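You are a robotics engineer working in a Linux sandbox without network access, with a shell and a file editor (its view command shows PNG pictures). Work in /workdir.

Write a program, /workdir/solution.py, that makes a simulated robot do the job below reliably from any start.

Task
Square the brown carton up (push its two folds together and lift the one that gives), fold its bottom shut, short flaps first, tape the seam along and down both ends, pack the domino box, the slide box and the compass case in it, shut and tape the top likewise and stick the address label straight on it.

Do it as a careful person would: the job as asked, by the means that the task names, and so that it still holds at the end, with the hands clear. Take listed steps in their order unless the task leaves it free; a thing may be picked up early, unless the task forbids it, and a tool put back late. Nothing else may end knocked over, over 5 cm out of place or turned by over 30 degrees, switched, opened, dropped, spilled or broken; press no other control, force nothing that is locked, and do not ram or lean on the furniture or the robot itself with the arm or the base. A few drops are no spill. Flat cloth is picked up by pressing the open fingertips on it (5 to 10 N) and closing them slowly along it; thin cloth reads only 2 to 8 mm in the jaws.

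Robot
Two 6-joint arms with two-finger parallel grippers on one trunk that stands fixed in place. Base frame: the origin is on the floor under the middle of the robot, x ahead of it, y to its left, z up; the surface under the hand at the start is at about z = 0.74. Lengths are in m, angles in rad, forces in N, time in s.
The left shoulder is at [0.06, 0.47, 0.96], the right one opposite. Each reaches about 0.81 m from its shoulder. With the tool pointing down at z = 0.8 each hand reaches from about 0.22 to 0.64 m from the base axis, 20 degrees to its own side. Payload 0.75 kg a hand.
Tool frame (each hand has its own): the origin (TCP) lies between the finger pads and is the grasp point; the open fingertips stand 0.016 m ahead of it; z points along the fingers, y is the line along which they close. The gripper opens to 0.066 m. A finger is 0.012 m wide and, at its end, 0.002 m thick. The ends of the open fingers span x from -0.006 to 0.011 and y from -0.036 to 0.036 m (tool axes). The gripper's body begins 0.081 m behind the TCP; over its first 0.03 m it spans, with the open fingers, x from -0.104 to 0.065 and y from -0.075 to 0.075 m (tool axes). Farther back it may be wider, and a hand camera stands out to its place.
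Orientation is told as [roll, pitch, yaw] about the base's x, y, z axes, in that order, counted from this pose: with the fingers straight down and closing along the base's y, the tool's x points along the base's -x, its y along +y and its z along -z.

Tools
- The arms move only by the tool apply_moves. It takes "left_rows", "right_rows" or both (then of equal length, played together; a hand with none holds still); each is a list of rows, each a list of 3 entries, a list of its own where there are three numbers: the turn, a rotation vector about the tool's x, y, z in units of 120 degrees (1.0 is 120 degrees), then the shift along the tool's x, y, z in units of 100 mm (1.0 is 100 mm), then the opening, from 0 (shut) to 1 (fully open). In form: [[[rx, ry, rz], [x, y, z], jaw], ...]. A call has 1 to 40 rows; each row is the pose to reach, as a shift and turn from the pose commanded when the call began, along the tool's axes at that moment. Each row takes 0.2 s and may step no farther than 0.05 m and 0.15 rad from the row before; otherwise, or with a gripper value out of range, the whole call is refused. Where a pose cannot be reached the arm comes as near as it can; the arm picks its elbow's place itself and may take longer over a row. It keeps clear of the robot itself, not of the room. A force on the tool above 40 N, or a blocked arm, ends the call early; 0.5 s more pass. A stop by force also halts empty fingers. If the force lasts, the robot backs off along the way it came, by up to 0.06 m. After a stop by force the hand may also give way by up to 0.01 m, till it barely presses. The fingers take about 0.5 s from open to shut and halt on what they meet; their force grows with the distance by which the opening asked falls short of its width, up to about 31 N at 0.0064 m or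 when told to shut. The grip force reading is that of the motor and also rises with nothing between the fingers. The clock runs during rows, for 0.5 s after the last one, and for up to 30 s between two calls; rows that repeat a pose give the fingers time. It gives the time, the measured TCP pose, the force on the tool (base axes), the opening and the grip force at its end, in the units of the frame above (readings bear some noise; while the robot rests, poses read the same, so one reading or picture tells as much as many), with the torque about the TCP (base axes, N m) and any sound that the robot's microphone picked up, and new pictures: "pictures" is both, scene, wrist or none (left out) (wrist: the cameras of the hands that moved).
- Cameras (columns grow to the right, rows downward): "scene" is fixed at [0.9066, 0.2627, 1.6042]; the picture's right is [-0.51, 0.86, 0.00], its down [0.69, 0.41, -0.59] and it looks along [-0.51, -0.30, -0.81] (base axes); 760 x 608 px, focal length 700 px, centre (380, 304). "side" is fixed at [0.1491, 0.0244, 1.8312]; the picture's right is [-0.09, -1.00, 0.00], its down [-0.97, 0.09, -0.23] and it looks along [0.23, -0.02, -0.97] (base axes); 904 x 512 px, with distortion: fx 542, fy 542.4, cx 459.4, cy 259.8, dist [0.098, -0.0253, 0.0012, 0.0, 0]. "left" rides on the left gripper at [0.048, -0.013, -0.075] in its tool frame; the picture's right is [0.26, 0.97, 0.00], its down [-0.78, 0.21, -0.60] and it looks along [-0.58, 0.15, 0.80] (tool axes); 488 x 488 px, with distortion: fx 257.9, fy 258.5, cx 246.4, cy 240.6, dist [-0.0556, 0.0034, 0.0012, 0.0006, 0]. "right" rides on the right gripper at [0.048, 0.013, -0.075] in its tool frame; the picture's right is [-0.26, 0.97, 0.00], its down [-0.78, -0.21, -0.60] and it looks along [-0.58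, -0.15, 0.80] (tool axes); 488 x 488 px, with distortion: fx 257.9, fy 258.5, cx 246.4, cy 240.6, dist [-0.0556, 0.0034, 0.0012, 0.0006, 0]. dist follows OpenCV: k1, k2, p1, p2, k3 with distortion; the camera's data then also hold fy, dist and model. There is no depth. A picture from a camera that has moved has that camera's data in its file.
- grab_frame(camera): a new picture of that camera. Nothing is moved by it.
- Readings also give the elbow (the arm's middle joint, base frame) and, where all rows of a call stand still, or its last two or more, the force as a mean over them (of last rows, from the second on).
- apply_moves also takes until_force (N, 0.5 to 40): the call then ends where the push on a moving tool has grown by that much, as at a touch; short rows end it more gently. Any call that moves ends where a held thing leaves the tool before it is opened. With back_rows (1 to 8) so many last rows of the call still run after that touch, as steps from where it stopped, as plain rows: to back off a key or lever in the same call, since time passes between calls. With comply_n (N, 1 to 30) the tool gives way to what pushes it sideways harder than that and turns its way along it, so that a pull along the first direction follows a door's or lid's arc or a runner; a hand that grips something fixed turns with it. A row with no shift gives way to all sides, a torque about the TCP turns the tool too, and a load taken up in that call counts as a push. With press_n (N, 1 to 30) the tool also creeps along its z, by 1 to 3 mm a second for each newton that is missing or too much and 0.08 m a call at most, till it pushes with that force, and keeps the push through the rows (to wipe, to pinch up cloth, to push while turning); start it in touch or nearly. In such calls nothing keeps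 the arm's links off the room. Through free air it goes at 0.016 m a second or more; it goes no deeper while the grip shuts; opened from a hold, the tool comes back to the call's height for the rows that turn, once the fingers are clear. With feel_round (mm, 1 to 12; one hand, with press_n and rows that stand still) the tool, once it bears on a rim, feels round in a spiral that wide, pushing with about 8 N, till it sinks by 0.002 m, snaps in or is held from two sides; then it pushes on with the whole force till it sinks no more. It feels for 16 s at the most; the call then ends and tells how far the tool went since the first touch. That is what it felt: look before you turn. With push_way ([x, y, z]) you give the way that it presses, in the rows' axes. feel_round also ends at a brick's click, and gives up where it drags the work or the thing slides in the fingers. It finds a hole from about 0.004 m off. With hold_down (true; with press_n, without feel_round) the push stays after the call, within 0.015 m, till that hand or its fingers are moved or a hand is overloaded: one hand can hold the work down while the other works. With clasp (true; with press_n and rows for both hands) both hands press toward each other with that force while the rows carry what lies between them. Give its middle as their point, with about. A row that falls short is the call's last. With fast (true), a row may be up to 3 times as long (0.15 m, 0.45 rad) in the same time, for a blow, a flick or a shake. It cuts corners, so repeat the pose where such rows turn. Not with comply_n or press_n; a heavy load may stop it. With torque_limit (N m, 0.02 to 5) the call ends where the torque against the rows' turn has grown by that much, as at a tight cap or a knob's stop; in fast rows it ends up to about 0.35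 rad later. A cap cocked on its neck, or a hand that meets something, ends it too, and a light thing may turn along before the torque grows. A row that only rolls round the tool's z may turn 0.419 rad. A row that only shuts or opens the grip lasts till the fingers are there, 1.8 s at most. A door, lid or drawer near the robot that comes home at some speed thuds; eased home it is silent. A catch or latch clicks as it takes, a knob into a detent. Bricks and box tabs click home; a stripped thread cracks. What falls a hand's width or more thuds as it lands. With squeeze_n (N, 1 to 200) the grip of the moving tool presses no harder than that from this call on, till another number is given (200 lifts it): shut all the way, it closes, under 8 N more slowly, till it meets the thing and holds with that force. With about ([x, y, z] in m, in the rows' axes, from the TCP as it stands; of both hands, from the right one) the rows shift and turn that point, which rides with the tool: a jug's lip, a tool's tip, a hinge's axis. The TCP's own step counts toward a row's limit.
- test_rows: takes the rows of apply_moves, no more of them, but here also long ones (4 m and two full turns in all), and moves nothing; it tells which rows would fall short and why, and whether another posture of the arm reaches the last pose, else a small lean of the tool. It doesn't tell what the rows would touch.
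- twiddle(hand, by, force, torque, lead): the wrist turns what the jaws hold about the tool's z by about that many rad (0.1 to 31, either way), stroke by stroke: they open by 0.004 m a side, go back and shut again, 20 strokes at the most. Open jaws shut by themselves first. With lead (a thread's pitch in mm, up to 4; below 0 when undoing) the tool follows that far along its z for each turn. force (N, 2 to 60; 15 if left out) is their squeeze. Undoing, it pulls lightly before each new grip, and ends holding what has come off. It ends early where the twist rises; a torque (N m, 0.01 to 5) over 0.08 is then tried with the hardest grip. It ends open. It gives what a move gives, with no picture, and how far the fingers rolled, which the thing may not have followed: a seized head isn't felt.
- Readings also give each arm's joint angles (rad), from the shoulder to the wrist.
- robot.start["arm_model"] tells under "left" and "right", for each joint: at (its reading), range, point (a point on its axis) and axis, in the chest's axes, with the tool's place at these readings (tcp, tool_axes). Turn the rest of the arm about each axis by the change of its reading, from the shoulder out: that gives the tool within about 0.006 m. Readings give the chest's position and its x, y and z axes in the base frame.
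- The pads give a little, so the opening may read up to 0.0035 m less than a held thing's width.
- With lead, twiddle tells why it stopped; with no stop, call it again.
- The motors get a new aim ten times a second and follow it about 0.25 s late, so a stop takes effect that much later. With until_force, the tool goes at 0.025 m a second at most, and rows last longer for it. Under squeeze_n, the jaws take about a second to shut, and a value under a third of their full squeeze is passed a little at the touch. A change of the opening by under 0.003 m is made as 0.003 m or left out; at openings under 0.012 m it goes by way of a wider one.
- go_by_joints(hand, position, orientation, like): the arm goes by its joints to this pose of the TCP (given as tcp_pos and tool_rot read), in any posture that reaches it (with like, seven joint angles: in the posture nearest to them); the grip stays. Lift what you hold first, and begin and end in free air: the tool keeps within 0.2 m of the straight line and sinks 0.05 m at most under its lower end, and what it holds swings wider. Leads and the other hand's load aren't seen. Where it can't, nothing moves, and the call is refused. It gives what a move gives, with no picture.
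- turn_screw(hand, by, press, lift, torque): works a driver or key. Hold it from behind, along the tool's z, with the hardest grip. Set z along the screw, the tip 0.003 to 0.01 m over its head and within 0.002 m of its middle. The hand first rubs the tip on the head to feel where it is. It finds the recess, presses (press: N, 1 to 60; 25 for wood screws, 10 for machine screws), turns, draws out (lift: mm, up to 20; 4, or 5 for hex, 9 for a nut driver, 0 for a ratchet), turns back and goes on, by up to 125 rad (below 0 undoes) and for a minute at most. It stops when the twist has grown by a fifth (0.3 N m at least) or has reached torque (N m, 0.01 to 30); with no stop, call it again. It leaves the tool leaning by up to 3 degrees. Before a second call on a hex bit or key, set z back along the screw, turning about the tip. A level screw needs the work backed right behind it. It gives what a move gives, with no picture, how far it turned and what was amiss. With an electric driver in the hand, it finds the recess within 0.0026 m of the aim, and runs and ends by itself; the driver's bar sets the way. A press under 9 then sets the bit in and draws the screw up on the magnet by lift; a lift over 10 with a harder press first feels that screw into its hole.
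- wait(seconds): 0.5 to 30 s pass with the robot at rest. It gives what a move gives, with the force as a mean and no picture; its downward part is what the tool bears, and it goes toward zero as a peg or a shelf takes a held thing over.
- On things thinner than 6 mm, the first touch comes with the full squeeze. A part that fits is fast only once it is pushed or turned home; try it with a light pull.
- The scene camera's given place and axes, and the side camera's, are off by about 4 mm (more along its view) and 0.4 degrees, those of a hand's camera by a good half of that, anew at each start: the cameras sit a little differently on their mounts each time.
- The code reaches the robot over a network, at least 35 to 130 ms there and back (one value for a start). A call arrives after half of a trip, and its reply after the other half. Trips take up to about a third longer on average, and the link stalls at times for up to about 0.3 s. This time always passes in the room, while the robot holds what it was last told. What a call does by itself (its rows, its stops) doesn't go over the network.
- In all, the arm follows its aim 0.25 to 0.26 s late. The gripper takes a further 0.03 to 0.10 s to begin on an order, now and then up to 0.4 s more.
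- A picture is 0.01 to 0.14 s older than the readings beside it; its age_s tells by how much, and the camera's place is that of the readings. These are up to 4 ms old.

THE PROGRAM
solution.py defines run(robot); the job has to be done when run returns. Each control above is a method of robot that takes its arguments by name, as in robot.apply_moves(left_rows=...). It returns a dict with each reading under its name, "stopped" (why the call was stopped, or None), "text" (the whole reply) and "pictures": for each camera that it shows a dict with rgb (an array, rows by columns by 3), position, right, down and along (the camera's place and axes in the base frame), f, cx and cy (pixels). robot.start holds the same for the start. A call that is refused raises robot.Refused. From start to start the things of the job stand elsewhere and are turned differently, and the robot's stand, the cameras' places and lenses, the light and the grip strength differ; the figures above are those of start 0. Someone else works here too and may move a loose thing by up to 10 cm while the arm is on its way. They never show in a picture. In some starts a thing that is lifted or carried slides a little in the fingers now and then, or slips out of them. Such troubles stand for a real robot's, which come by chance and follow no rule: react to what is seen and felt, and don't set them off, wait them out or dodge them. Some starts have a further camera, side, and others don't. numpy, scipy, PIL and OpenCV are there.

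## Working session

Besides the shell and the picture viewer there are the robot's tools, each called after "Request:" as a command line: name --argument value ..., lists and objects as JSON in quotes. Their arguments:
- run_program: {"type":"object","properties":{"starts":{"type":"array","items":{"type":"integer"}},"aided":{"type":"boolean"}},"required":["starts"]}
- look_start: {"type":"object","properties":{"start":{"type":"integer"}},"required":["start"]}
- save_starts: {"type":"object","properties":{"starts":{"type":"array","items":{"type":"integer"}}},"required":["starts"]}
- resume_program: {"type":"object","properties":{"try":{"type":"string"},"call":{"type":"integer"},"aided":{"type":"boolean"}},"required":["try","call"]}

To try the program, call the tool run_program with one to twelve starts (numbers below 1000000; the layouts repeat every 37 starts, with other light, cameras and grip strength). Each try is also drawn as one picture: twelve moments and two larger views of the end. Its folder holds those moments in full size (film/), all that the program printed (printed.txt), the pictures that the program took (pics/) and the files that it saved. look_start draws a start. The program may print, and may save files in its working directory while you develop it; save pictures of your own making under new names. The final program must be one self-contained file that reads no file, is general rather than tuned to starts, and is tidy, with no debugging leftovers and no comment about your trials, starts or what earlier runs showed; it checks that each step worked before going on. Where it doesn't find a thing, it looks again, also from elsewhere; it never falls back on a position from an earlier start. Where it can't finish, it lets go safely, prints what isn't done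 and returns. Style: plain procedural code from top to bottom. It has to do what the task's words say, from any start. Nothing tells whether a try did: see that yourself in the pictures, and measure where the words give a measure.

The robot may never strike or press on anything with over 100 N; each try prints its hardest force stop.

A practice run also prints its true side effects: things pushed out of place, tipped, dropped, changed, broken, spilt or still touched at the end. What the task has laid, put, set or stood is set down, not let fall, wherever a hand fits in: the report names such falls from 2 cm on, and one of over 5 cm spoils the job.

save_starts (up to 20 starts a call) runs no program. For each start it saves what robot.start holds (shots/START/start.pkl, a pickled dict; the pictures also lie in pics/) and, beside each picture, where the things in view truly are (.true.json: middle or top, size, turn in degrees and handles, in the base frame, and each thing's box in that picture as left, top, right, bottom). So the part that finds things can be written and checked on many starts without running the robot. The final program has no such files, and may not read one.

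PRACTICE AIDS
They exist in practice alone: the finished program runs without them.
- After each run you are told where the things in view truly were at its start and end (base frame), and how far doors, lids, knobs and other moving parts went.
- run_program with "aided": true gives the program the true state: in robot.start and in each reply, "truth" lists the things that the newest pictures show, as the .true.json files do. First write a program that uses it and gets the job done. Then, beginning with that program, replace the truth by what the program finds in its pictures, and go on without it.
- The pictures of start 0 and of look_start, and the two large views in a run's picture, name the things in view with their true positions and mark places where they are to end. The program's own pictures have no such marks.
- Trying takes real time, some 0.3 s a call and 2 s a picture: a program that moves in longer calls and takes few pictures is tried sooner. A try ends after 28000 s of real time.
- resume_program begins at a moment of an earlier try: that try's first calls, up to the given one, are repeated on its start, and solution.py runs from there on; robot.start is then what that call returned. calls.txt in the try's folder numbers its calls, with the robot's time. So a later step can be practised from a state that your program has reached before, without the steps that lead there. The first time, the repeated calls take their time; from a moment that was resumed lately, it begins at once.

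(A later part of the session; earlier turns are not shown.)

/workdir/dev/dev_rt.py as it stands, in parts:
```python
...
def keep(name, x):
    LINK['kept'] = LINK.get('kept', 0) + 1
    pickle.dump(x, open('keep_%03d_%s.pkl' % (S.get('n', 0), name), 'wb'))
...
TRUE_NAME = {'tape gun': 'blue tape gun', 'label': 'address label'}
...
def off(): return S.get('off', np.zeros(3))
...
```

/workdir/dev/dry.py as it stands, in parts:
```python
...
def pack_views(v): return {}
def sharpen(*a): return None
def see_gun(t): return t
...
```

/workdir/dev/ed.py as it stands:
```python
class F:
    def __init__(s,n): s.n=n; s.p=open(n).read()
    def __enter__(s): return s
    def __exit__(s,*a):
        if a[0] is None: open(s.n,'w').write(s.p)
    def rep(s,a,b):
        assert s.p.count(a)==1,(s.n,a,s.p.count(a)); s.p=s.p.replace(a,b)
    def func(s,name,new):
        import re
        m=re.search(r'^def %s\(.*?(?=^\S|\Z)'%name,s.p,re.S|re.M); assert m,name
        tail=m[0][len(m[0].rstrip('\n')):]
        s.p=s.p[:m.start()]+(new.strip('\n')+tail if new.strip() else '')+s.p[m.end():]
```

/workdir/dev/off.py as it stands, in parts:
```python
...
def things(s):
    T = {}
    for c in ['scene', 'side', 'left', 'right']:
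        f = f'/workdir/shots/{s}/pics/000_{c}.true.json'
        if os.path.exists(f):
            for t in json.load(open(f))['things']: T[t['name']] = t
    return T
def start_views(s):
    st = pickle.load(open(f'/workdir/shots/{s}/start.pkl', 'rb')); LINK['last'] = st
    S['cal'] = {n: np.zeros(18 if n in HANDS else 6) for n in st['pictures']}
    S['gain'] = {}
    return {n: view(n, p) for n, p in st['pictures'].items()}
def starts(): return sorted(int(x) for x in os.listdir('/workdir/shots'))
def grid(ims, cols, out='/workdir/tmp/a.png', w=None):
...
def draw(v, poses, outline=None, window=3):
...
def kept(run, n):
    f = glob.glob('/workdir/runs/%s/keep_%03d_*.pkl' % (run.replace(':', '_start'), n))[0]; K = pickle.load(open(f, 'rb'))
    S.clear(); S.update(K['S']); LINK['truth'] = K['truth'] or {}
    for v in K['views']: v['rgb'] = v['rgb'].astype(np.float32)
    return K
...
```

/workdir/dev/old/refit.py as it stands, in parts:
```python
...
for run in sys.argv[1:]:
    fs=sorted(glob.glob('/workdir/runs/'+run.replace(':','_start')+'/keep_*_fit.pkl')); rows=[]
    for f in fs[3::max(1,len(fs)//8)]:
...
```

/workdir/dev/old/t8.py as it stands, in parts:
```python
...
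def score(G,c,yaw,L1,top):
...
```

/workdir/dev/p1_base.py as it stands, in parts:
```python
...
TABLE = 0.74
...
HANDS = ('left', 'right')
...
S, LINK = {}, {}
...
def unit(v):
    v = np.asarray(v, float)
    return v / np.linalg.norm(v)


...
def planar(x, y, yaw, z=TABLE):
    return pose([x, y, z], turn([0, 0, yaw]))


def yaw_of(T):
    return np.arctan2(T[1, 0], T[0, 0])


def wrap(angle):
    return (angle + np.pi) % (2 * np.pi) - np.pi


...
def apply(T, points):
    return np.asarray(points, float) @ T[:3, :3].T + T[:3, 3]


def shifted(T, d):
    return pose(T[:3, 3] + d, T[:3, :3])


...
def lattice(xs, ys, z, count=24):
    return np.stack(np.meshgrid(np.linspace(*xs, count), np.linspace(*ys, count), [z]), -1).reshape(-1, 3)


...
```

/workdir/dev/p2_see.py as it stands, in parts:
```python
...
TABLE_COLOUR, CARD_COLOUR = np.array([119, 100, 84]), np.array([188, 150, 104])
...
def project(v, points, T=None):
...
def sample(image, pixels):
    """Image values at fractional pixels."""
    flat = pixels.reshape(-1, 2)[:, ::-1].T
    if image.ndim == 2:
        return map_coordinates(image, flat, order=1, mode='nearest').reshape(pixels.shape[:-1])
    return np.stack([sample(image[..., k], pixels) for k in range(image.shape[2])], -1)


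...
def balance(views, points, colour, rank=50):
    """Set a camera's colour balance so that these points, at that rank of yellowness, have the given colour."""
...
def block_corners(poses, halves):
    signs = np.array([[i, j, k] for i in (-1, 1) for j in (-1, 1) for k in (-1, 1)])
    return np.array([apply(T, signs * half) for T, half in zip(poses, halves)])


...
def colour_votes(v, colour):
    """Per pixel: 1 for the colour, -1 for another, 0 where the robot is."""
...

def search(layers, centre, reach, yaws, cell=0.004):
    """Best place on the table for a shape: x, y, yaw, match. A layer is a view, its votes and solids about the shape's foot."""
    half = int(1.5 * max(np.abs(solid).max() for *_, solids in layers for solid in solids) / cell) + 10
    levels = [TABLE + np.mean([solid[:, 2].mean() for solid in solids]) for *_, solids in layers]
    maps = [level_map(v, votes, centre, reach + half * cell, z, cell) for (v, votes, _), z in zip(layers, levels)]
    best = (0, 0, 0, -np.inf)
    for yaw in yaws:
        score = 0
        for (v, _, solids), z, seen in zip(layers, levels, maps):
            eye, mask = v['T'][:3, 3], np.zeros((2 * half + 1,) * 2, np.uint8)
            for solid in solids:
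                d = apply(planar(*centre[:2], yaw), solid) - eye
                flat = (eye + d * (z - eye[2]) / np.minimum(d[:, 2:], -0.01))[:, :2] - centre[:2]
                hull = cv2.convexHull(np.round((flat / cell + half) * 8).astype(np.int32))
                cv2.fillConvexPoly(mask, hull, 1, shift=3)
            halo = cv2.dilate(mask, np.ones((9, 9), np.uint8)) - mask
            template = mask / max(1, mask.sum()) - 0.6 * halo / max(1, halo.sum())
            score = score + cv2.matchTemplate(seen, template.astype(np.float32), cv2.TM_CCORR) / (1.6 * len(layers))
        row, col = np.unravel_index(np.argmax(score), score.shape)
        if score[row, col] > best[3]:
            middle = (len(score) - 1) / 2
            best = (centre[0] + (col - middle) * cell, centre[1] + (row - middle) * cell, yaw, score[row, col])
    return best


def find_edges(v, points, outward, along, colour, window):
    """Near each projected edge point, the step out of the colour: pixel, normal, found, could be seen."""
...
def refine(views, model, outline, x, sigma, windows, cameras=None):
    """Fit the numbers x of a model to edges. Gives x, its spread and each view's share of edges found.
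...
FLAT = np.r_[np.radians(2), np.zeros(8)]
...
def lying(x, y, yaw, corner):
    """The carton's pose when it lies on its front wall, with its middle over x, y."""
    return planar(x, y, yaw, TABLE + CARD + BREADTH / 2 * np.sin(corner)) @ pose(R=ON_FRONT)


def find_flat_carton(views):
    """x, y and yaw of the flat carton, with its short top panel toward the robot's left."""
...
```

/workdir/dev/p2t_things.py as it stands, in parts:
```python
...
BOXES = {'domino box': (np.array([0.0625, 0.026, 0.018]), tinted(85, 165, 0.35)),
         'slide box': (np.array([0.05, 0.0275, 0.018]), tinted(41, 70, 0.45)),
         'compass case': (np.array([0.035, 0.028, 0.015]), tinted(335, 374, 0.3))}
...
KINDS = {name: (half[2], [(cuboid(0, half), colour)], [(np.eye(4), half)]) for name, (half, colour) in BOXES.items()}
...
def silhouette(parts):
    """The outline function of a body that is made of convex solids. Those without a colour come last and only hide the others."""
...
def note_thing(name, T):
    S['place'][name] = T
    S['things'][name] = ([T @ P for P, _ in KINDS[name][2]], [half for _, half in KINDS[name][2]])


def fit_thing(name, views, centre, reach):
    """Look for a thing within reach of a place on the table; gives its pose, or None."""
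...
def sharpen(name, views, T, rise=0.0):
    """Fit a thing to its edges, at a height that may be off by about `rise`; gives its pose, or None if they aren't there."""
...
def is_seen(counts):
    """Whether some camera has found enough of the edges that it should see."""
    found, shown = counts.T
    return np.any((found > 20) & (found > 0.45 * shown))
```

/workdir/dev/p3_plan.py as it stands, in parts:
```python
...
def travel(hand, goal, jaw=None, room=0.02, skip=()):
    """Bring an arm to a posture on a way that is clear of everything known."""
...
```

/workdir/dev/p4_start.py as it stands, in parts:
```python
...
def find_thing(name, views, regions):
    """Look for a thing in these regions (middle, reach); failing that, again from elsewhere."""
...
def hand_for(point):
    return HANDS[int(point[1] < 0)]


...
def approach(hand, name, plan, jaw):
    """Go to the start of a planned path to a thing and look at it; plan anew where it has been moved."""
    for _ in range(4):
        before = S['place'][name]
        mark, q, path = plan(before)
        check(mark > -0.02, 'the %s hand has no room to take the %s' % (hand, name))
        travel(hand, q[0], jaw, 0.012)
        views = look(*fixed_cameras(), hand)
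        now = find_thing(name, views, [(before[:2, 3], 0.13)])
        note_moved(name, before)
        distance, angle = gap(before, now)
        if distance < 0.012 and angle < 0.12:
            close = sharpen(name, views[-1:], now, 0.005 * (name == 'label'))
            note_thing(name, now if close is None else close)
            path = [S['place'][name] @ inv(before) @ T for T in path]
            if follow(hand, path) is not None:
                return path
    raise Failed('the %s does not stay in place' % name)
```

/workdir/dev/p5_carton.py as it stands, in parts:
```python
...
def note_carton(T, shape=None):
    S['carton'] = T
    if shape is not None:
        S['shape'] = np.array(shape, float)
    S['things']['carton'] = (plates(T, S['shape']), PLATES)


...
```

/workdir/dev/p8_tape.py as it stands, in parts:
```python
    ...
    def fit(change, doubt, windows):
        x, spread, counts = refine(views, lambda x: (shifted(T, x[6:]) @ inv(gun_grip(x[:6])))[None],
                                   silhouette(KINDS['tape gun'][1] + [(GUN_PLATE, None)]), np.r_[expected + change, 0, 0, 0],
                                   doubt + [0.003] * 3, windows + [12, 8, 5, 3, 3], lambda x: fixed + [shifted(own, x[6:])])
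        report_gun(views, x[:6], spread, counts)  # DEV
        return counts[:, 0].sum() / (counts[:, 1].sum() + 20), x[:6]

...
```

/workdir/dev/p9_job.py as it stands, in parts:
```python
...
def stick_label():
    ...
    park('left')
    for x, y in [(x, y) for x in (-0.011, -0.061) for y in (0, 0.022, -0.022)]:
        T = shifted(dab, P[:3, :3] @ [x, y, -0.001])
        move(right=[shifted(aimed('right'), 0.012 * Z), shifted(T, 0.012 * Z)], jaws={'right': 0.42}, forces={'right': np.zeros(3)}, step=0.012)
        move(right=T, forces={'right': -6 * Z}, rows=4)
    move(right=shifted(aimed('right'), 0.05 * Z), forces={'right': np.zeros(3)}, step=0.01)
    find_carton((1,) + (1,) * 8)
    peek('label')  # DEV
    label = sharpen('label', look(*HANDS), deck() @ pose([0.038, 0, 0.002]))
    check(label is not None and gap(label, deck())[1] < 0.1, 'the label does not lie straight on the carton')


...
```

View /workdir/runs/089_start13/film.png

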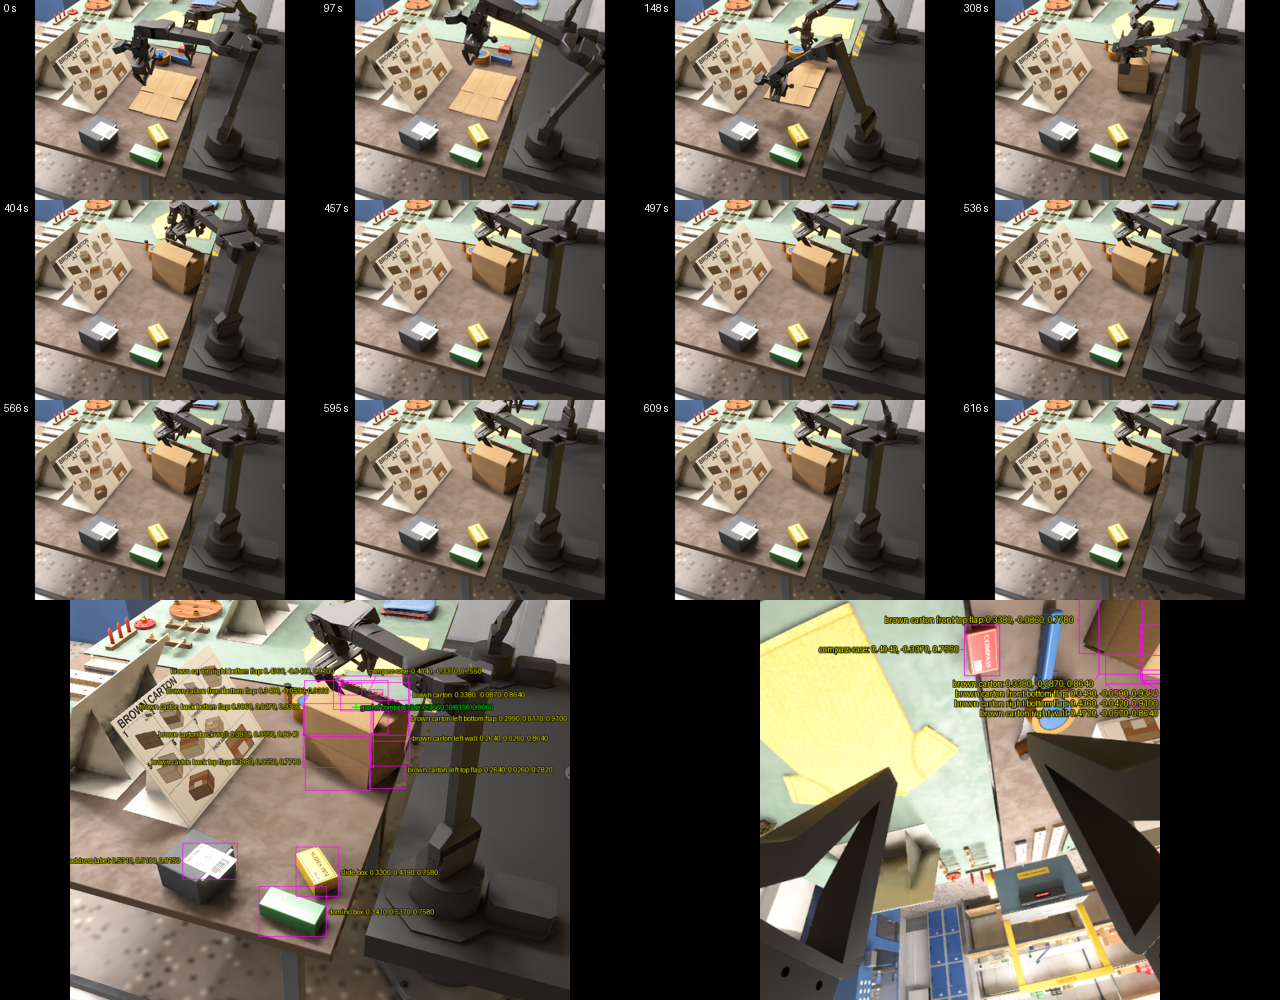

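```bash
cd /workdir/runs; sed -n 109,135p 089_start13/log.txt | cut -c1-170; ls 089_start13/keep* | tail -7; cat 089_start13/pics/249_left.json | head -c 600; echo; sed -n 250,262p 089_start13/calls.txt | cut -c1-150; cat /tmp/at.py
```

```text
  FIT [ 0.363 -0.014  0.863] yaw -22 89,52,92,51,84,1,-0,-1,0 0.79 123/149 134/167 99/123 90/107 err [ 0  0 -1] dev [1 1 3]
   flap 4 51:71 51:71 52:71 56:59
   flap 6 50:96 50:96 52:95 48:90
   flap 5 91:-8 96:-6 92:-8 91:-8
   flap 7 84:13 88:18 96:16 84:13
  FIT [ 0.363 -0.014  0.863] yaw -22 89,52,93,51,83,1,-0,-1,0 0.79 121/149 138/171 98/123 92/108 err [ 0  0 -1] dev [1 1 4]
  THING domino box   [0.338 0.536] 173 err [ 1.4 -2.8] 0.3 spread [0.7 0.4] 9/9 47/96
  THING slide box    [0.327 0.419] 133 err [ 0.8 -1.7] -1.3 spread [0.9 1.1] 16/26 36/89
  THING compass case [ 0.515 -0.385] 120 err [114.8 -50. ] -57.0 spread [10. 10.] 0/8 0/9
  THING tape gun     [ 0.553 -0.361] -30  spread [10. 10.] 0/46 0/34
  THING label        [0.526 0.511] -103 err [-0.4 -1. ] -0.7 spread [0.5 0.3] 52/53 72/76
  THING tape gun     [ 0.514 -0.361] -105 err [  -0.8 -159.1] -100.0 spread [10. 10.] 0/12 0/4 0/37
  THING tape gun     [ 0.598 -0.409] -45 err [  83.2 -207.1] -40.0 spread [10. 10.] 0/88 0/36 0/95
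  THING tape gun     [ 0.251 -0.047] 8  spread [1.9 4.7] 13/56 7/39 0/0
TROUBLE 1 the tape gun is not to be seen @ tape_seam:2205 take_gun:2048 approach:1132 find_thing:1097 #289
     T domino box [0.341, 0.537, 0.758] yaw -7.0 tilt 0 [0.74, 0.776]
     T slide box [0.33, 0.419, 0.758] yaw 134.0 tilt 0 [0.74, 0.776]
     T compass case [0.404, -0.337, 0.755] yaw -3.0 tilt 0 [0.74, 0.77]
     T address label [0.531, 0.51, 0.815] yaw -102.0 tilt 0 [0.814, 0.816]
     C [0.338, -0.087, 0.864] yaw -22.0 tilt 90 corner 89 89 bottom 51,88,51,88 top 1,?,-0,0
  FIT [ 0.363 -0.014  0.863] yaw -22 89,52,94,51,82,1,-0,-0,0 0.75 120/155 136/173 95/130 91/111 err [ 0  0 -1] dev [1 1 4]
   flap 4 51:70 52:70 51:70 56:61
   flap 6 51:92 52:92 51:92 48:86
   flap 5 93:-9 96:-6 93:-9 92:-9
   flap 7 81:11 96:16 88:13 92:13
  FIT [ 0.363 -0.014  0.863] yaw -22 89,52,94,51,80,1,-0,-0,0 0.75 121/155 135/172 96/127 90/112 err [ 0  0 -1] dev [1 1 5]
  THING domino box   [0.338 0.536] 173 err [ 1.5 -2.8] 0.4 spread [0.6 0.4] 8/8 50/96
089_start13/keep_229_fit.pkl
089_start13/keep_245_fit.pkl
089_start13/keep_275_fit.pkl
089_start13/keep_307_fit.pkl
089_start13/keep_339_fit.pkl
089_start13/keep_371_fit.pkl
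089_start13/keep_403_fit.pkl
{"position": [0.2414, 0.1747, 1.1313], "right": [0.0346, 0.8503, -0.5252], "down": [0.791, 0.2979, 0.5343], "along": [0.6107, -0.434, -0.6623], "f": 257.9, "cx": 246.4, "cy": 240.6, "fy": 258.5, "dist": [-0.0556, 0.0034, 0.0012, 0.0006, 0], "model": "radial", "age_s": 0.042}
250 404.3 s grab_frame
251 404.4 s grab_frame
252 407.8 s apply_moves
253 407.9 s grab_frame
254 408.0 s grab_frame
255 408.1 s grab_frame
256 412.7 s apply_moves
257 413.5 s go_by_joints
258 413.6 s grab_frame
259 413.7 s grab_frame
260 414.5 s go_by_joints
261 415.3 s go_by_joints
262 416.7 s apply_moves
"""at.py RUN:START#CALL ... : pictures grabbed at these calls (call numbers of grab_frame), montage"""
import cv2,numpy as np,glob,sys
ims=[]; W=int(sys.argv[1]); cols=int(sys.argv[2])
for a in sys.argv[3:]:
    run,n=a.split('#'); d='/workdir/runs/'+run.replace(':','_start')
    L=[l.split() for l in open(d+'/calls.txt') if l[0].isdigit()]; g=[int(l[0]) for l in L if l[-1]=='grab_frame']
    fs=[f for f in sorted(glob.glob(d+'/pics/*.png'),key=lambda x:int(x.split('/')[-1].split('_')[0])) if not f.split('/')[-1].startswith('000')]
    n,_,cnt=n.partition('+'); k=next(i for i,c in enumerate(g) if c>=int(n))
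    for j in range(k,k+int(cnt or 1)):
        im=cv2.imread(fs[j]); im=cv2.resize(im,(W,W*im.shape[0]//im.shape[1]),interpolation=cv2.INTER_AREA); cv2.putText(im,'%s #%d %s'%(run,g[j],fs[j].split('_')[-1][:-4]),(5,18),0,0.55,(0,255,0),2); ims.append(im)
rows=[]
for i in range(0,len(ims),cols):
    r=ims[i:i+cols]; H=max(x.shape[0] for x in r); r=[cv2.copyMakeBorder(x,0,H-x.shape[0],0,0,0) for x in r]+[np.zeros((H,W,3),np.uint8)]*(cols-len(r)); rows.append(np.hstack(r))
cv2.imwrite('/workdir/tmp/a.png',np.vstack(rows))
```

```bash
cd /workdir/dev; cat > /tmp/g13.py <<'E'
exec(open('/workdir/dev/off.py').read())
K=kept('089:13',275); ims=[]
for v in K['views']:
    a=colour_votes(v,is_tape); b=colour_votes(v,is_blue)
    im=np.clip(v['rgb'],0,255).copy(); m=im*0.4; m[a>0]=[255,128,0]; m[b>0]=[0,128,255]; m[(a==0)]=[0,0,0]
    ims+=[im,m]
grid(ims,4,w=330)
fit_thing('tape gun',K['views'],np.array([0.51,-0.21]),0.13)
fit_thing('tape gun',K['views'][:2],np.array([0.51,-0.21]),0.13)
for v in K['views']: fit_thing('tape gun',[v],np.array([0.51,-0.21]),0.13)
E
python3 /tmp/g13.py
```

```text
  THING tape gun     [ 0.438 -0.337] -71  spread [7.8 3.7] 1/50 0/40 0/62 9/48
  THING tape gun     [ 0.583 -0.336] -98  spread [ 8.3 10. ] 0/87 6/59
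  THING tape gun     [ 0.552 -0.357] -27  spread [10. 10.] 0/67
  THING tape gun     [ 0.589 -0.357] -95  spread [8.9 6. ] 8/48
  THING tape gun     [ 0.435 -0.354] -78  spread [10. 10.] 0/65
  THING tape gun     [ 0.408 -0.074] 128  spread [4.6 4.2] 4/53
```

View /workdir/tmp/a.png

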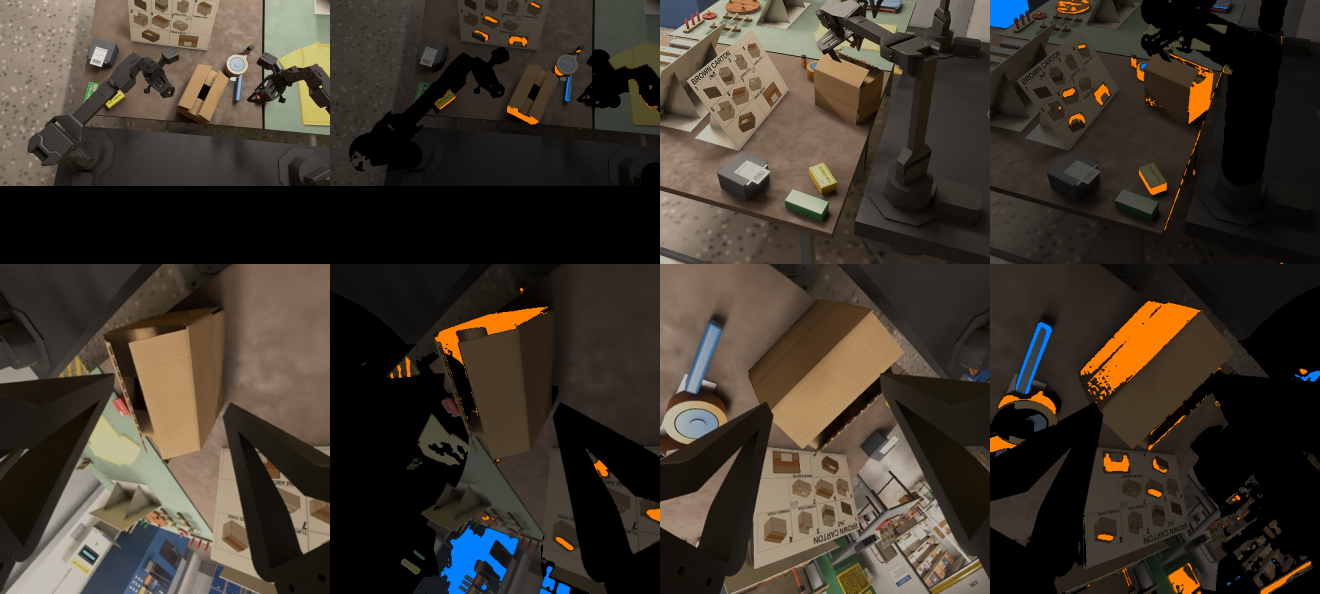

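```bash
cd /workdir/dev; sed -n 355,376p /workdir/runs/089_start19/calls.txt | awk '{printf "%s:%s ",$1,$4}'; python3 /tmp/at.py 330 4 089:19#364+7 
```

```text
355:grab_frame 356:apply_moves 357:grab_frame 358:grab_frame 359:grab_frame 360:apply_moves 361:grab_frame 362:grab_frame 363:grab_frame 364:apply_moves 365:grab_frame 366:grab_frame 367:grab_frame 368:apply_moves 369:grab_frame 370:grab_frame 371:grab_frame 372:apply_moves 373:grab_frame 374:grab_frame 375:grab_frame 376:grab_frame 
```

View /workdir/tmp/a.png

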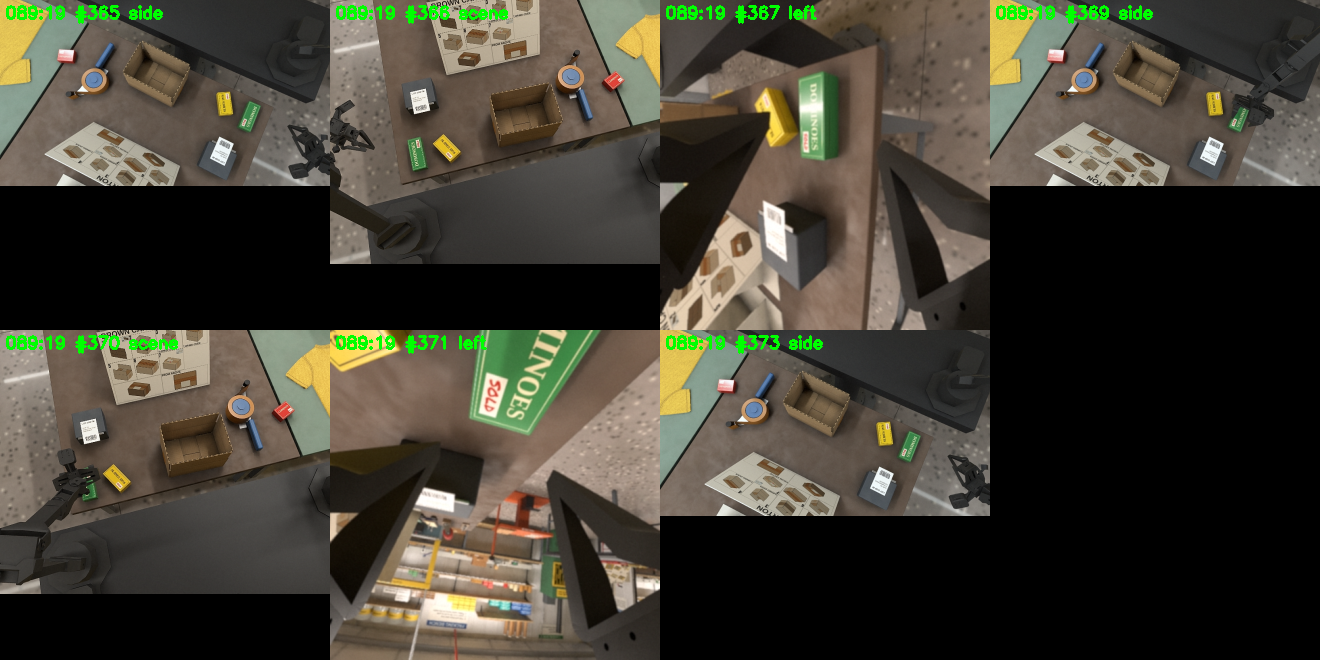

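```bash
cd /workdir/dev; mkdir -p old/v17; cp p*.py old/v17/; cat > /tmp/ft.py <<'E'
exec(open('/workdir/dev/off.py').read())
import time, collections
VERBOSE=False
def report_thing(*a): pass
if len(sys.argv)>2: exec(open(sys.argv[2]).read())
rng=np.random.default_rng(0); res=collections.Counter(); bad=[]; t0=time.time()
fs=[]
for d in sorted(glob.glob('/workdir/runs/08[89]_*'))[int(sys.argv[1])::2]:
    f=sorted(glob.glob(d+'/keep_*_fit.pkl')); fs+=f[3::9]
for f in fs:
    K=kept(f.split('/')[3],int(f.split('keep_')[1][:3])); views=K['views']
    for name in list(S['place']):
        t=K['truth'].get(TRUE_NAME.get(name,name))
        if not t or t['tilt']>3: continue
        true=planar(*(np.array(t['centre'])+off())[:2],np.radians(t['yaw']),TABLE+KINDS[name][0]); old=S['place'][name]
        for moved in (0,1):
          for sub,vs in (('fix',[v for v in views if v['name'] not in HANDS]),('one',[v for v in views if v['name'] in ('scene',hand_for(true[:3,3]))])):
            d=(rng.uniform(0.015,0.1)*moved+0.002)*np.r_[unit(rng.normal(size=2)),0]
            note_thing(name,shifted(true,d))
            T=fit_thing(name,vs,S['place'][name][:2,3],0.13)
            e=None if T is None else np.linalg.norm((T-true)[:2,3]); a=None if T is None else abs(wrap((yaw_of(T)-yaw_of(true))*(1+(name in BOXES))))/(1+(name in BOXES))
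            r='none' if T is None else 'ok' if e<0.009 and a<0.09 else 'BAD'
            res[name,moved,r]+=1
            if r=='BAD': bad.append((f[14:40],name,moved,sub,round(1000*e),round(np.degrees(a))))
        note_thing(name,old)
for n in KINDS: print('%-13s'%n,*['%s:%d/%d/%d'%(('still','moved')[m],res[n,m,'ok'],res[n,m,'none'],res[n,m,'BAD']) for m in (0,1)])
for b in bad[:10]: print(b)
print('%.0f s'%(time.time()-t0),len(fs))
E
(OMP_NUM_THREADS=1 python3 /tmp/ft.py 0 > /tmp/f0.txt 2>&1 &  OMP_NUM_THREADS=1 python3 /tmp/ft.py 1 > /tmp/f1.txt 2>&1; wait); cat /tmp/f0.txt /tmp/f1.txt
```

```text
domino box    still:39/18/1 moved:39/18/1
slide box     still:56/1/1 moved:56/1/1
compass case  still:56/13/3 moved:57/13/2
tape gun      still:37/6/3 moved:37/5/4
label         still:71/15/4 moved:71/17/2
('088_start30/keep_128_fit.p', 'compass case', 0, 'one', 11, 80)
('088_start30/keep_128_fit.p', 'compass case', 1, 'one', 10, 80)
('088_start30/keep_235_fit.p', 'compass case', 0, 'one', 10, 79)
('088_start30/keep_596_fit.p', 'tape gun', 0, 'one', 6, 7)
('088_start30/keep_596_fit.p', 'tape gun', 1, 'one', 6, 7)
('088_start6/keep_635_fit.pk', 'tape gun', 1, 'one', 73, 162)
('089_start15/keep_107_fit.p', 'label', 0, 'one', 10, 1)
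('089_start15/keep_484_fit.p', 'label', 0, 'one', 10, 1)
('089_start15/keep_484_fit.p', 'tape gun', 0, 'one', 5, 7)
('089_start15/keep_484_fit.p', 'tape gun', 1, 'one', 5, 7)
115 s 46
domino box    still:39/19/0 moved:39/19/0
slide box     still:48/10/2 moved:48/10/2
compass case  still:49/22/1 moved:49/23/0
tape gun      still:48/8/0 moved:49/7/0
label         still:74/10/8 moved:74/9/9
('088_start10/keep_143_fit.p', 'label', 0, 'fix', 12, 1)
('088_start10/keep_143_fit.p', 'label', 1, 'fix', 12, 1)
('088_start10/keep_143_fit.p', 'label', 1, 'one', 12, 1)
('088_start10/keep_253_fit.p', 'label', 0, 'fix', 11, 0)
('088_start10/keep_253_fit.p', 'label', 1, 'fix', 10, 0)
('088_start10/keep_444_fit.p', 'label', 0, 'fix', 11, 0)
('088_start10/keep_444_fit.p', 'label', 0, 'one', 12, 0)
('088_start10/keep_444_fit.p', 'label', 1, 'fix', 11, 0)
('088_start10/keep_724_fit.p', 'label', 0, 'fix', 10, 0)
('088_start10/keep_724_fit.p', 'label', 1, 'fix', 9, 0)
124 s 48
```

```bash
cd /workdir/dev; cat > /tmp/e11.py <<'E'
from ed import F
with F('p2_see.py') as f:
    f.rep('''def search(layers, centre, reach, yaws, cell=0.004):
    """Best place on the table for a shape: x, y, yaw, match. A layer is a view, its votes and solids about the shape's foot."""''',
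'''def search(layers, centre, reach, yaws, cell=0.004, shun=()):
    """Best place on the table for a shape, away from the places to shun: x, y, yaw, match.

    A layer is a view, its votes and solids about the shape's foot."""''')
    f.rep("""        row, col = np.unravel_index(np.argmax(score), score.shape)
        if score[row, col] > best[3]:
            middle = (len(score) - 1) / 2
""", """        middle = (len(score) - 1) / 2
        for place in shun:
            cv2.circle(score, np.round((place - centre[:2]) / cell + middle).astype(int).tolist(), int(0.03 / cell), -9, -1)
        row, col = np.unravel_index(np.argmax(score), score.shape)
        if score[row, col] > best[3]:
""")
with F('p2t_things.py') as f:
    f.func('fit_thing', '''def colour_marks(v, colour):
    """Per pixel: 1 for the colour, where that isn't the robot's or the carton's."""
    marks = np.maximum(colour_votes(v, colour), 0)
    for corners in block_corners(*S['things'].get('carton', ((), ()))):
        if np.min((corners - v['T'][:3, 3]) @ v['T'][:3, 2]) > 0.05:
            cv2.fillConvexPoly(marks, cv2.convexHull(np.clip(project(v, corners), -3000, 3000).astype(np.int32)), 0)
    return marks


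def fit_thing(name, views, centre, reach):
    """Look for a thing where it was, and where its colours are within reach of a place on the table; gives its pose, or None."""
    height, parts, _ = KINDS[name]
    layers = [(v, colour_marks(v, colour), [corners + height * Z for corners, own in parts if own is colour])
              for v in views for colour in dict.fromkeys(colour for _, colour in parts)]
    yaws, tried = np.radians(np.arange(0, 180 if name in BOXES else 360, 12)), []
    best = fit_edges(name, views, S['place'][name]) if name in S['place'] else (-np.inf, None)
    while not tried or (best[1] is None and len(tried) < 3):
        x, y, yaw, _ = search(layers, centre, reach, yaws, 0.006, tried)
        tried.append(np.array([x, y]))
        x, y, yaw, _ = search(layers, tried[-1], 0.015, yaw + np.radians(np.arange(-12, 13, 3)), 0.003)
        best = max(best, fit_edges(name, views, planar(x, y, yaw, TABLE + height)), key=lambda fit: fit[0])
    return best[1]
''')
    f.func('sharpen', '''def fit_edges(name, views, T, rise=0.0):
    """Fit a thing to its edges, at a height that may be off by about `rise`. Gives a mark and its pose, or None for that."""
    parts = KINDS[name][1]
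    place, spread, counts = refine(views, lambda x: planar(*x)[None], silhouette(parts[:1] if name == 'label' else parts),
                                   [*T[:2, 3], yaw_of(T), T[2, 3]], [0.003 if rise else 0.01] * 2 + [0.15, rise], [10, 5, 4, 3])
    report_thing(name, views, place, spread, counts)  # DEV
    if spread[:2].max() < 0.002 and is_seen(counts):
        return counts.sum(0) @ [1, -0.3], planar(*place)
    return -np.inf, None
''')
with F('p4_start.py') as f:
    f.rep("""            close = sharpen(name, views[-1:], now, 0.005 * (name == 'label'))
            note_thing(name, now if close is None else close)
""", """            _, close = fit_edges(name, views[-1:], now, 0.005 * (name == 'label'))
            note_thing(name, now if close is None else close)
            if np.abs(S['aim'][hand] - q[0]).max() > 0.01:
                travel(hand, q[0], jaw, 0.012)
""")
    f.rep("""        now = find_thing(name, views, [(before[:2, 3], 0.13)])
""", """        keep('thing', dict(pack_views(views), name=name))  # DEV
        now = find_thing(name, views, [(before[:2, 3], 0.13)])
""")
with F('p9_job.py') as f:
    f.rep("label = sharpen('label'", "_, label = fit_edges('label'")
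with F('dry.py') as f:
    f.rep("def sharpen(*a): return None", "def fit_edges(n,v,T,*a): return 0,T")
E
PYTHONPATH=. python3 /tmp/e11.py; grep -n sharpen p*.py;  (OMP_NUM_THREADS=1 python3 /tmp/ft.py 0 > /tmp/f0.txt 2>&1 &  OMP_NUM_THREADS=1 python3 /tmp/ft.py 1 > /tmp/f1.txt 2>&1; wait); cat /tmp/f0.txt /tmp/f1.txt
```

```text
domino box    still:40/17/1 moved:41/16/1
slide box     still:57/1/0 moved:55/2/1
compass case  still:58/13/1 moved:56/13/3
tape gun      still:40/3/3 moved:39/4/3
label         still:74/11/5 moved:72/11/7
('088_start30/keep_128_fit.p', 'compass case', 1, 'one', 10, 80)
('088_start30/keep_235_fit.p', 'compass case', 0, 'one', 10, 79)
('088_start30/keep_235_fit.p', 'compass case', 1, 'one', 10, 79)
('088_start30/keep_596_fit.p', 'tape gun', 0, 'one', 6, 7)
('088_start30/keep_596_fit.p', 'tape gun', 1, 'one', 6, 7)
('089_start15/keep_107_fit.p', 'label', 0, 'one', 10, 1)
('089_start15/keep_107_fit.p', 'label', 1, 'one', 11, 1)
('089_start15/keep_484_fit.p', 'label', 0, 'one', 10, 1)
('089_start15/keep_484_fit.p', 'tape gun', 0, 'one', 5, 7)
('089_start15/keep_484_fit.p', 'tape gun', 1, 'one', 5, 7)
155 s 46
domino box    still:44/14/0 moved:42/16/0
slide box     still:48/10/2 moved:48/10/2
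compass case  still:53/18/1 moved:50/20/2
tape gun      still:52/4/0 moved:52/4/0
label         still:79/6/7 moved:76/5/11
('088_start10/keep_143_fit.p', 'label', 0, 'fix', 11, 1)
('088_start10/keep_143_fit.p', 'label', 1, 'fix', 12, 1)
('088_start10/keep_143_fit.p', 'label', 1, 'one', 12, 1)
('088_start10/keep_253_fit.p', 'label', 0, 'fix', 11, 0)
('088_start10/keep_253_fit.p', 'label', 1, 'fix', 10, 0)
('088_start10/keep_444_fit.p', 'label', 0, 'fix', 9, 0)
('088_start10/keep_444_fit.p', 'label', 0, 'one', 12, 0)
('088_start10/keep_444_fit.p', 'label', 1, 'fix', 11, 0)
('088_start10/keep_444_fit.p', 'label', 1, 'one', 12, 1)
('088_start10/keep_724_fit.p', 'label', 0, 'fix', 10, 0)
166 s 48
```

```bash
cd /workdir/dev; python3 /tmp/g13.py | tail -22 | cut -c1-110 | awk 'NR%2==0' | head -8; cat > /tmp/ft2.py <<'E'
exec(open('/workdir/dev/off.py').read())
import time, collections
VERBOSE=False
def report_thing(*a): pass
res=collections.Counter(); bad=[]; t0=time.time()
for s in starts()[int(sys.argv[1])::2]:
    S['things']={}; S['place']={}
    V=start_views(s); T=things(s)
    fixed=[V['scene'],V['side']]
    *place,match=find_flat_carton(fixed); face = apply(planar(*place), lattice((-0.14, 0.14), (-0.08, 0.08), 0.008))
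    for v in fixed: balance([v], face, CARD_COLOUR)
    note_carton(lying(*place,FLAT[0]),FLAT)
    for name in KINDS:
        t=T.get(TRUE_NAME.get(name,name))
        if not t: continue
        side = -1 if name in ('tape gun', 'compass case') else 1
        for sub,vs in (('both',fixed),('scene',fixed[:1])):
            for sg in (side,-side):
                P=fit_thing(name,vs,np.array([0.42, sg * 0.3]), 0.28)
                if P is not None: break
            e=None if P is None else np.linalg.norm(P[:2,3]-t['centre'][:2])
            r='none' if P is None else 'ok' if e<0.025 else 'BAD'
            res[name,sub,r]+=1
            if r=='BAD': bad.append((s,name,sub,P[:2,3].round(2),t['centre'][:2]))
for n in KINDS: print('%-13s'%n,*['%s:%d/%d/%d'%(m,res[n,m,'ok'],res[n,m,'none'],res[n,m,'BAD']) for m in ('both','scene')])
for b in bad[:12]: print(b)
print('%.0f s'%(time.time()-t0))
E
(OMP_NUM_THREADS=1 python3 /tmp/ft2.py 0 > /tmp/f0.txt 2>&1 &  OMP_NUM_THREADS=1 python3 /tmp/ft2.py 1 > /tmp/f1.txt 2>&1; wait); cat /tmp/f0.txt /tmp/f1.txt
```

```text
  THING tape gun     [ 0.514 -0.201] -4  spread [0.5 0.3] 27/173 38/51 0/7 64/132
  THING tape gun     [ 0.514 -0.202] -2  spread [0.7 0.6] 31/167 36/51
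  THING tape gun     [ 0.521 -0.197] 0  spread [1.5 1.8] 17/167
  THING tape gun     [ 0.513 -0.201] -5  spread [1.1 0.7] 36/170
  THING tape gun     [ 0.619 -0.237] 110  spread [4.7 4.5] 8/119
  THING tape gun     [ 0.623 -0.215] 136  spread [4.3 5.2] 5/123
  THING tape gun     [ 0.651 -0.345] 108  spread [7.4 8.6] 2/75
  THING tape gun     [ 0.62  -0.286] 122  spread [5.3 8.6] 3/58
domino box    both:22/7/0 scene:21/8/0
slide box     both:26/1/2 scene:26/2/1
compass case  both:27/2/0 scene:21/7/1
tape gun      both:23/3/0 scene:19/5/2
label         both:27/2/0 scene:24/1/4
(2, 'compass case', 'scene', array([ 0.37, -0.42]), [0.358, -0.398])
(10, 'tape gun', 'scene', array([ 0.47, -0.24]), [0.446, -0.216])
(18, 'label', 'scene', array([0.22, 0.46]), [0.599, 0.357])
(26, 'slide box', 'both', array([ 0.64, -0.48]), [0.411, 0.395])
(26, 'slide box', 'scene', array([ 0.64, -0.48]), [0.411, 0.395])
(28, 'tape gun', 'scene', array([ 0.46, -0.25]), [0.447, -0.23])
(30, 'label', 'scene', array([ 0.24, -0.39]), [0.451, 0.402])
(36, 'slide box', 'both', array([ 0.58, -0.58]), [0.323, 0.32])
(40, 'label', 'scene', array([ 0.22, -0.44]), [0.533, 0.309])
(201, 'label', 'scene', array([ 0.21, -0.52]), [0.476, 0.258])
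65 s
domino box    both:23/4/1 scene:20/7/1
slide box     both:27/1/0 scene:17/8/3
compass case  both:23/4/1 scene:19/8/1
tape gun      both:18/0/1 scene:13/5/1
label         both:26/1/1 scene:22/3/3
(1, 'slide box', 'scene', array([ 0.65, -0.49]), [0.382, 0.386])
(15, 'label', 'both', array([0.24, 0.41]), [0.566, 0.329])
(15, 'label', 'scene', array([0.22, 0.43]), [0.566, 0.329])
(25, 'slide box', 'scene', array([ 0.65, -0.54]), [0.398, 0.338])
(27, 'label', 'scene', array([ 0.27, -0.39]), [0.526, 0.358])
(2004, 'label', 'scene', array([0.72, 0.26]), [0.502, 0.394])
(40006, 'domino box', 'both', array([0.43, 0.41]), [0.402, 0.382])
(40006, 'domino box', 'scene', array([0.43, 0.41]), [0.402, 0.382])
(40006, 'slide box', 'scene', array([0.31, 0.29]), [0.284, 0.271])
(40006, 'compass case', 'both', array([ 0.52, -0.44]), [0.492, -0.448])
(40006, 'compass case', 'scene', array([ 0.52, -0.44]), [0.492, -0.448])
(40006, 'tape gun', 'both', array([ 0.48, -0.29]), [0.454, -0.303])
55 s
```

```bash
cd /workdir/dev; cat > /tmp/ft3.py <<'E'
exec(open('/workdir/dev/off.py').read())
ims=[]
def report_thing(name,views,place,spread,counts): global LAST; LAST.append((place[:2].round(2),spread[:2].max().round(4),counts.tolist()))
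for s,name in ((18,'label'),(26,'slide box'),(30,'label'),(36,'slide box'),(40,'label'),(1,'slide box'),(15,'label'),(2004,'label')):
    S['things']={}; S['place']={}; LAST=[]
    V=start_views(s); T=things(s)
    fixed=[V['scene'],V['side']]
    *place,match=find_flat_carton(fixed); face = apply(planar(*place), lattice((-0.14, 0.14), (-0.08, 0.08), 0.008))
    for v in fixed: balance([v], face, CARD_COLOUR)
    note_carton(lying(*place,FLAT[0]),FLAT)
    for sg in (1,-1):
        P=fit_thing(name,fixed[:2 if s==36 else 1],np.array([0.42, sg * 0.3]), 0.28)
        if P is not None: break
    print(s,name,LAST[-1], 'first',LAST[0])
    v=fixed[1 if s==36 else 0]
    ims.append(draw(v,P[None],silhouette(KINDS[name][1][:1])))
grid(ims,4,w=380)
E
python3 /tmp/ft3.py
```

```text
18 label (array([0.22, 0.46]), np.float64(0.0017), [[23, 46]]) first (array([0.22, 0.46]), np.float64(0.0017), [[23, 46]])
26 slide box (array([ 0.64, -0.48]), np.float64(0.0014), [[25, 50]]) first (array([0.42, 0.39]), np.float64(0.0013), [[22, 62]])
30 label (array([ 0.24, -0.39]), np.float64(0.0008), [[33, 64]]) first (array([0.45, 0.39]), np.float64(0.0031), [[6, 9]])
36 slide box (array([ 0.58, -0.58]), np.float64(0.0012), [[26, 35], [1, 54]]) first (array([0.32, 0.32]), np.float64(0.0012), [[28, 75], [18, 64]])
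40 label (array([ 0.22, -0.44]), np.float64(0.0007), [[32, 66]]) first (array([0.16, 0.18]), np.float64(0.01), [[0, 35]])
1 slide box (array([ 0.65, -0.49]), np.float64(0.0017), [[23, 50]]) first (array([0.39, 0.38]), np.float64(0.0012), [[28, 68]])
15 label (array([0.22, 0.43]), np.float64(0.0018), [[25, 44]]) first (array([0.22, 0.43]), np.float64(0.0018), [[25, 44]])
2004 label (array([0.72, 0.26]), np.float64(0.0016), [[21, 29]]) first (array([0.16, 0.1 ]), np.float64(0.01), [[0, 22]])
```

View /workdir/tmp/a.png

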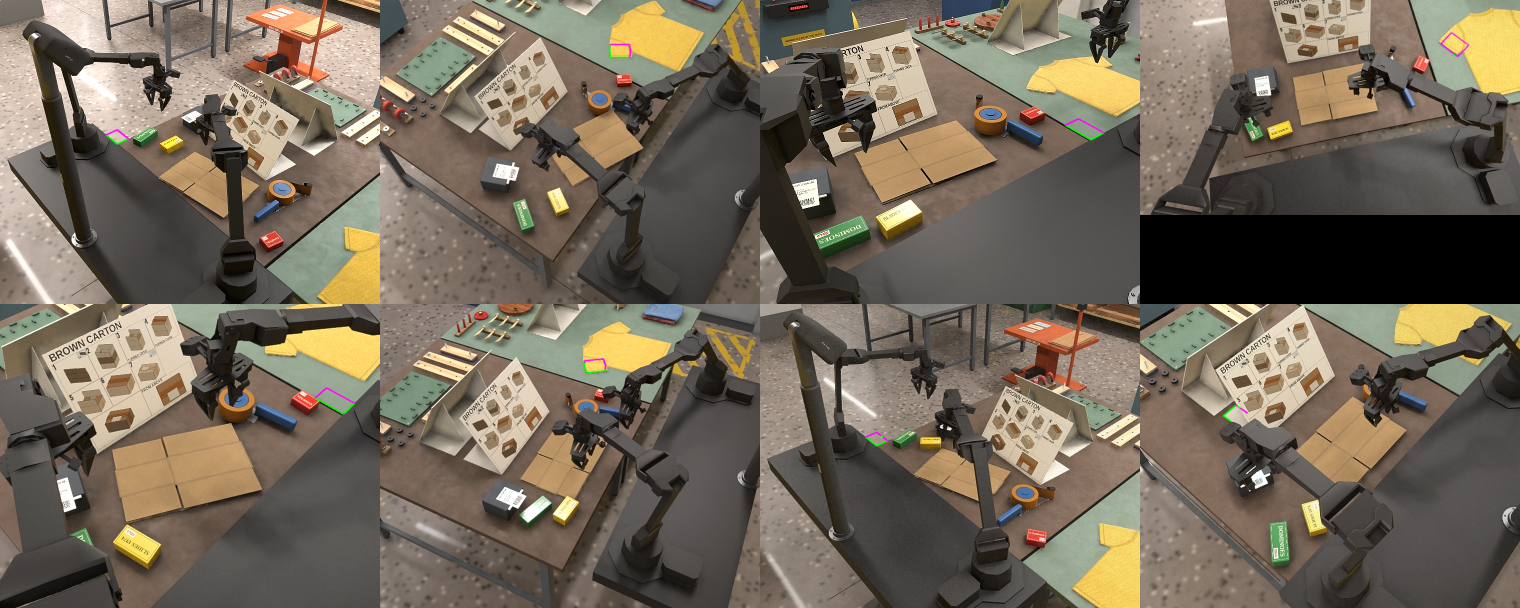

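```bash
cd /workdir/dev; cat > /tmp/e12.py <<'E'
from ed import F
with F('p2t_things.py') as f:
    f.rep("""    if spread[:2].max() < 0.002 and is_seen(counts):
        return counts.sum(0) @ [1, -0.3], planar(*place)
    return -np.inf, None
""", '''    if spread[:2].max() < 0.002 and is_seen(counts) and stands_out(name, views, planar(*place)):
        return counts.sum(0) @ [1, -0.3], planar(*place)
    return -np.inf, None


def stands_out(name, views, T):
    """Whether a thing's colour ends at its outline; if not, this is but a corner of something larger."""
    beyond = []
    for v in views:
        _, local, outward, _, colour = silhouette(KINDS[name][1][-1:] if name == 'tape gun' else KINDS[name][1][:1])(T[None], v, 3)
        beyond += list(colour(sample(v['rgb'], project(v, apply(T, local + 0.008 * outward)))[:, None]))
    return np.sum(beyond) <= 0.27 * len(beyond)
''')
E
PYTHONPATH=. python3 /tmp/e12.py; sed -i "s/    for v in views:\n        _, local, outward//" p2t_things.py;  (OMP_NUM_THREADS=1 python3 /tmp/ft2.py 0 > /tmp/f0.txt 2>&1 &  OMP_NUM_THREADS=1 python3 /tmp/ft2.py 1 > /tmp/f1.txt 2>&1; wait); cat /tmp/f0.txt /tmp/f1.txt | grep -v 40006; (OMP_NUM_THREADS=1 python3 /tmp/ft.py 0 > /tmp/f0.txt 2>&1 &  OMP_NUM_THREADS=1 python3 /tmp/ft.py 1 > /tmp/f1.txt 2>&1; wait); cat /tmp/f0.txt /tmp/f1.txt | grep still
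```

```text
domino box    both:22/7/0 scene:21/8/0
slide box     both:26/3/0 scene:26/3/0
compass case  both:27/2/0 scene:21/7/1
tape gun      both:23/3/0 scene:19/5/2
label         both:27/2/0 scene:24/4/1
(2, 'compass case', 'scene', array([ 0.37, -0.42]), [0.358, -0.398])
(10, 'tape gun', 'scene', array([ 0.47, -0.24]), [0.446, -0.216])
(18, 'label', 'scene', array([ 0.65, -0.18]), [0.599, 0.357])
(28, 'tape gun', 'scene', array([ 0.46, -0.25]), [0.447, -0.23])
66 s
domino box    both:23/4/1 scene:20/7/1
slide box     both:27/1/0 scene:17/10/1
compass case  both:23/4/1 scene:19/8/1
tape gun      both:18/0/1 scene:12/6/1
label         both:26/1/1 scene:22/4/2
(15, 'label', 'both', array([0.24, 0.41]), [0.566, 0.329])
(15, 'label', 'scene', array([0.24, 0.41]), [0.566, 0.329])
(2004, 'label', 'scene', array([0.72, 0.26]), [0.502, 0.394])
56 s
domino box    still:40/17/1 moved:41/16/1
slide box     still:57/1/0 moved:55/2/1
compass case  still:58/13/1 moved:56/13/3
tape gun      still:39/4/3 moved:38/5/3
label         still:70/15/5 moved:70/14/6
domino box    still:44/14/0 moved:42/16/0
slide box     still:48/10/2 moved:48/10/2
compass case  still:53/18/1 moved:50/20/2
tape gun      still:52/4/0 moved:52/4/0
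label         still:77/8/7 moved:76/6/10
```

```bash
cd /workdir/dev; cat > /tmp/ft4.py <<'E'
exec(open('/workdir/dev/off.py').read())
import time, collections
VERBOSE=False
def report_thing(*a): pass
res=collections.Counter(); bad=[]; t0=time.time(); ims=[]
for f in sorted(glob.glob('/workdir/runs/08[2-9]_*/keep_*_things.pkl'))[int(sys.argv[1])::2]:
    K=kept(f.split('/')[3],int(f.split('keep_')[1][:3])); views=K['views']; P0=dict(S['place']); S['place']={}
    ims+=[v['rgb'] for v in views[-2:]]
    for name in KINDS:
        side = -1 if name in ('tape gun', 'compass case') else 1
        for sub,vs in (('all',views),('noside',views[1:]),('hands',views[2:])):
            for sg in (side,-side):
                P=fit_thing(name,vs,np.array([0.42, sg * 0.3]), 0.28)
                if P is not None: break
            r='none' if P is None else 'ok' if np.linalg.norm((P-P0[name])[:2,3])<0.012 else 'BAD'
            res[name,sub,r]+=1
            if r=='BAD': bad.append((f[14:26],name,sub,P[:2,3].round(2),P0[name][:2,3].round(2)))
for n in KINDS: print('%-13s'%n,*['%s:%d/%d/%d'%(m,res[n,m,'ok'],res[n,m,'none'],res[n,m,'BAD']) for m in ('all','noside','hands')])
for b in bad[:12]: print(b)
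if sys.argv[1]=='0': grid(ims[:8],4,w=260)
E
(OMP_NUM_THREADS=1 python3 /tmp/ft4.py 0 > /tmp/f0.txt 2>&1 &  OMP_NUM_THREADS=1 python3 /tmp/ft4.py 1 > /tmp/f1.txt 2>&1; wait); cat /tmp/f0.txt /tmp/f1.txt
```

```text
domino box    all:21/0/0 noside:18/3/0 hands:15/6/0
slide box     all:21/0/0 noside:16/5/0 hands:7/14/0
compass case  all:21/0/0 noside:21/0/0 hands:13/8/0
tape gun      all:21/0/0 noside:21/0/0 hands:21/0/0
label         all:21/0/0 noside:21/0/0 hands:21/0/0
domino box    all:21/0/0 noside:20/1/0 hands:18/3/0
slide box     all:21/0/0 noside:17/4/0 hands:8/13/0
compass case  all:21/0/0 noside:21/0/0 hands:15/6/0
tape gun      all:21/0/0 noside:21/0/0 hands:21/0/0
label         all:21/0/0 noside:20/1/0 hands:21/0/0
```

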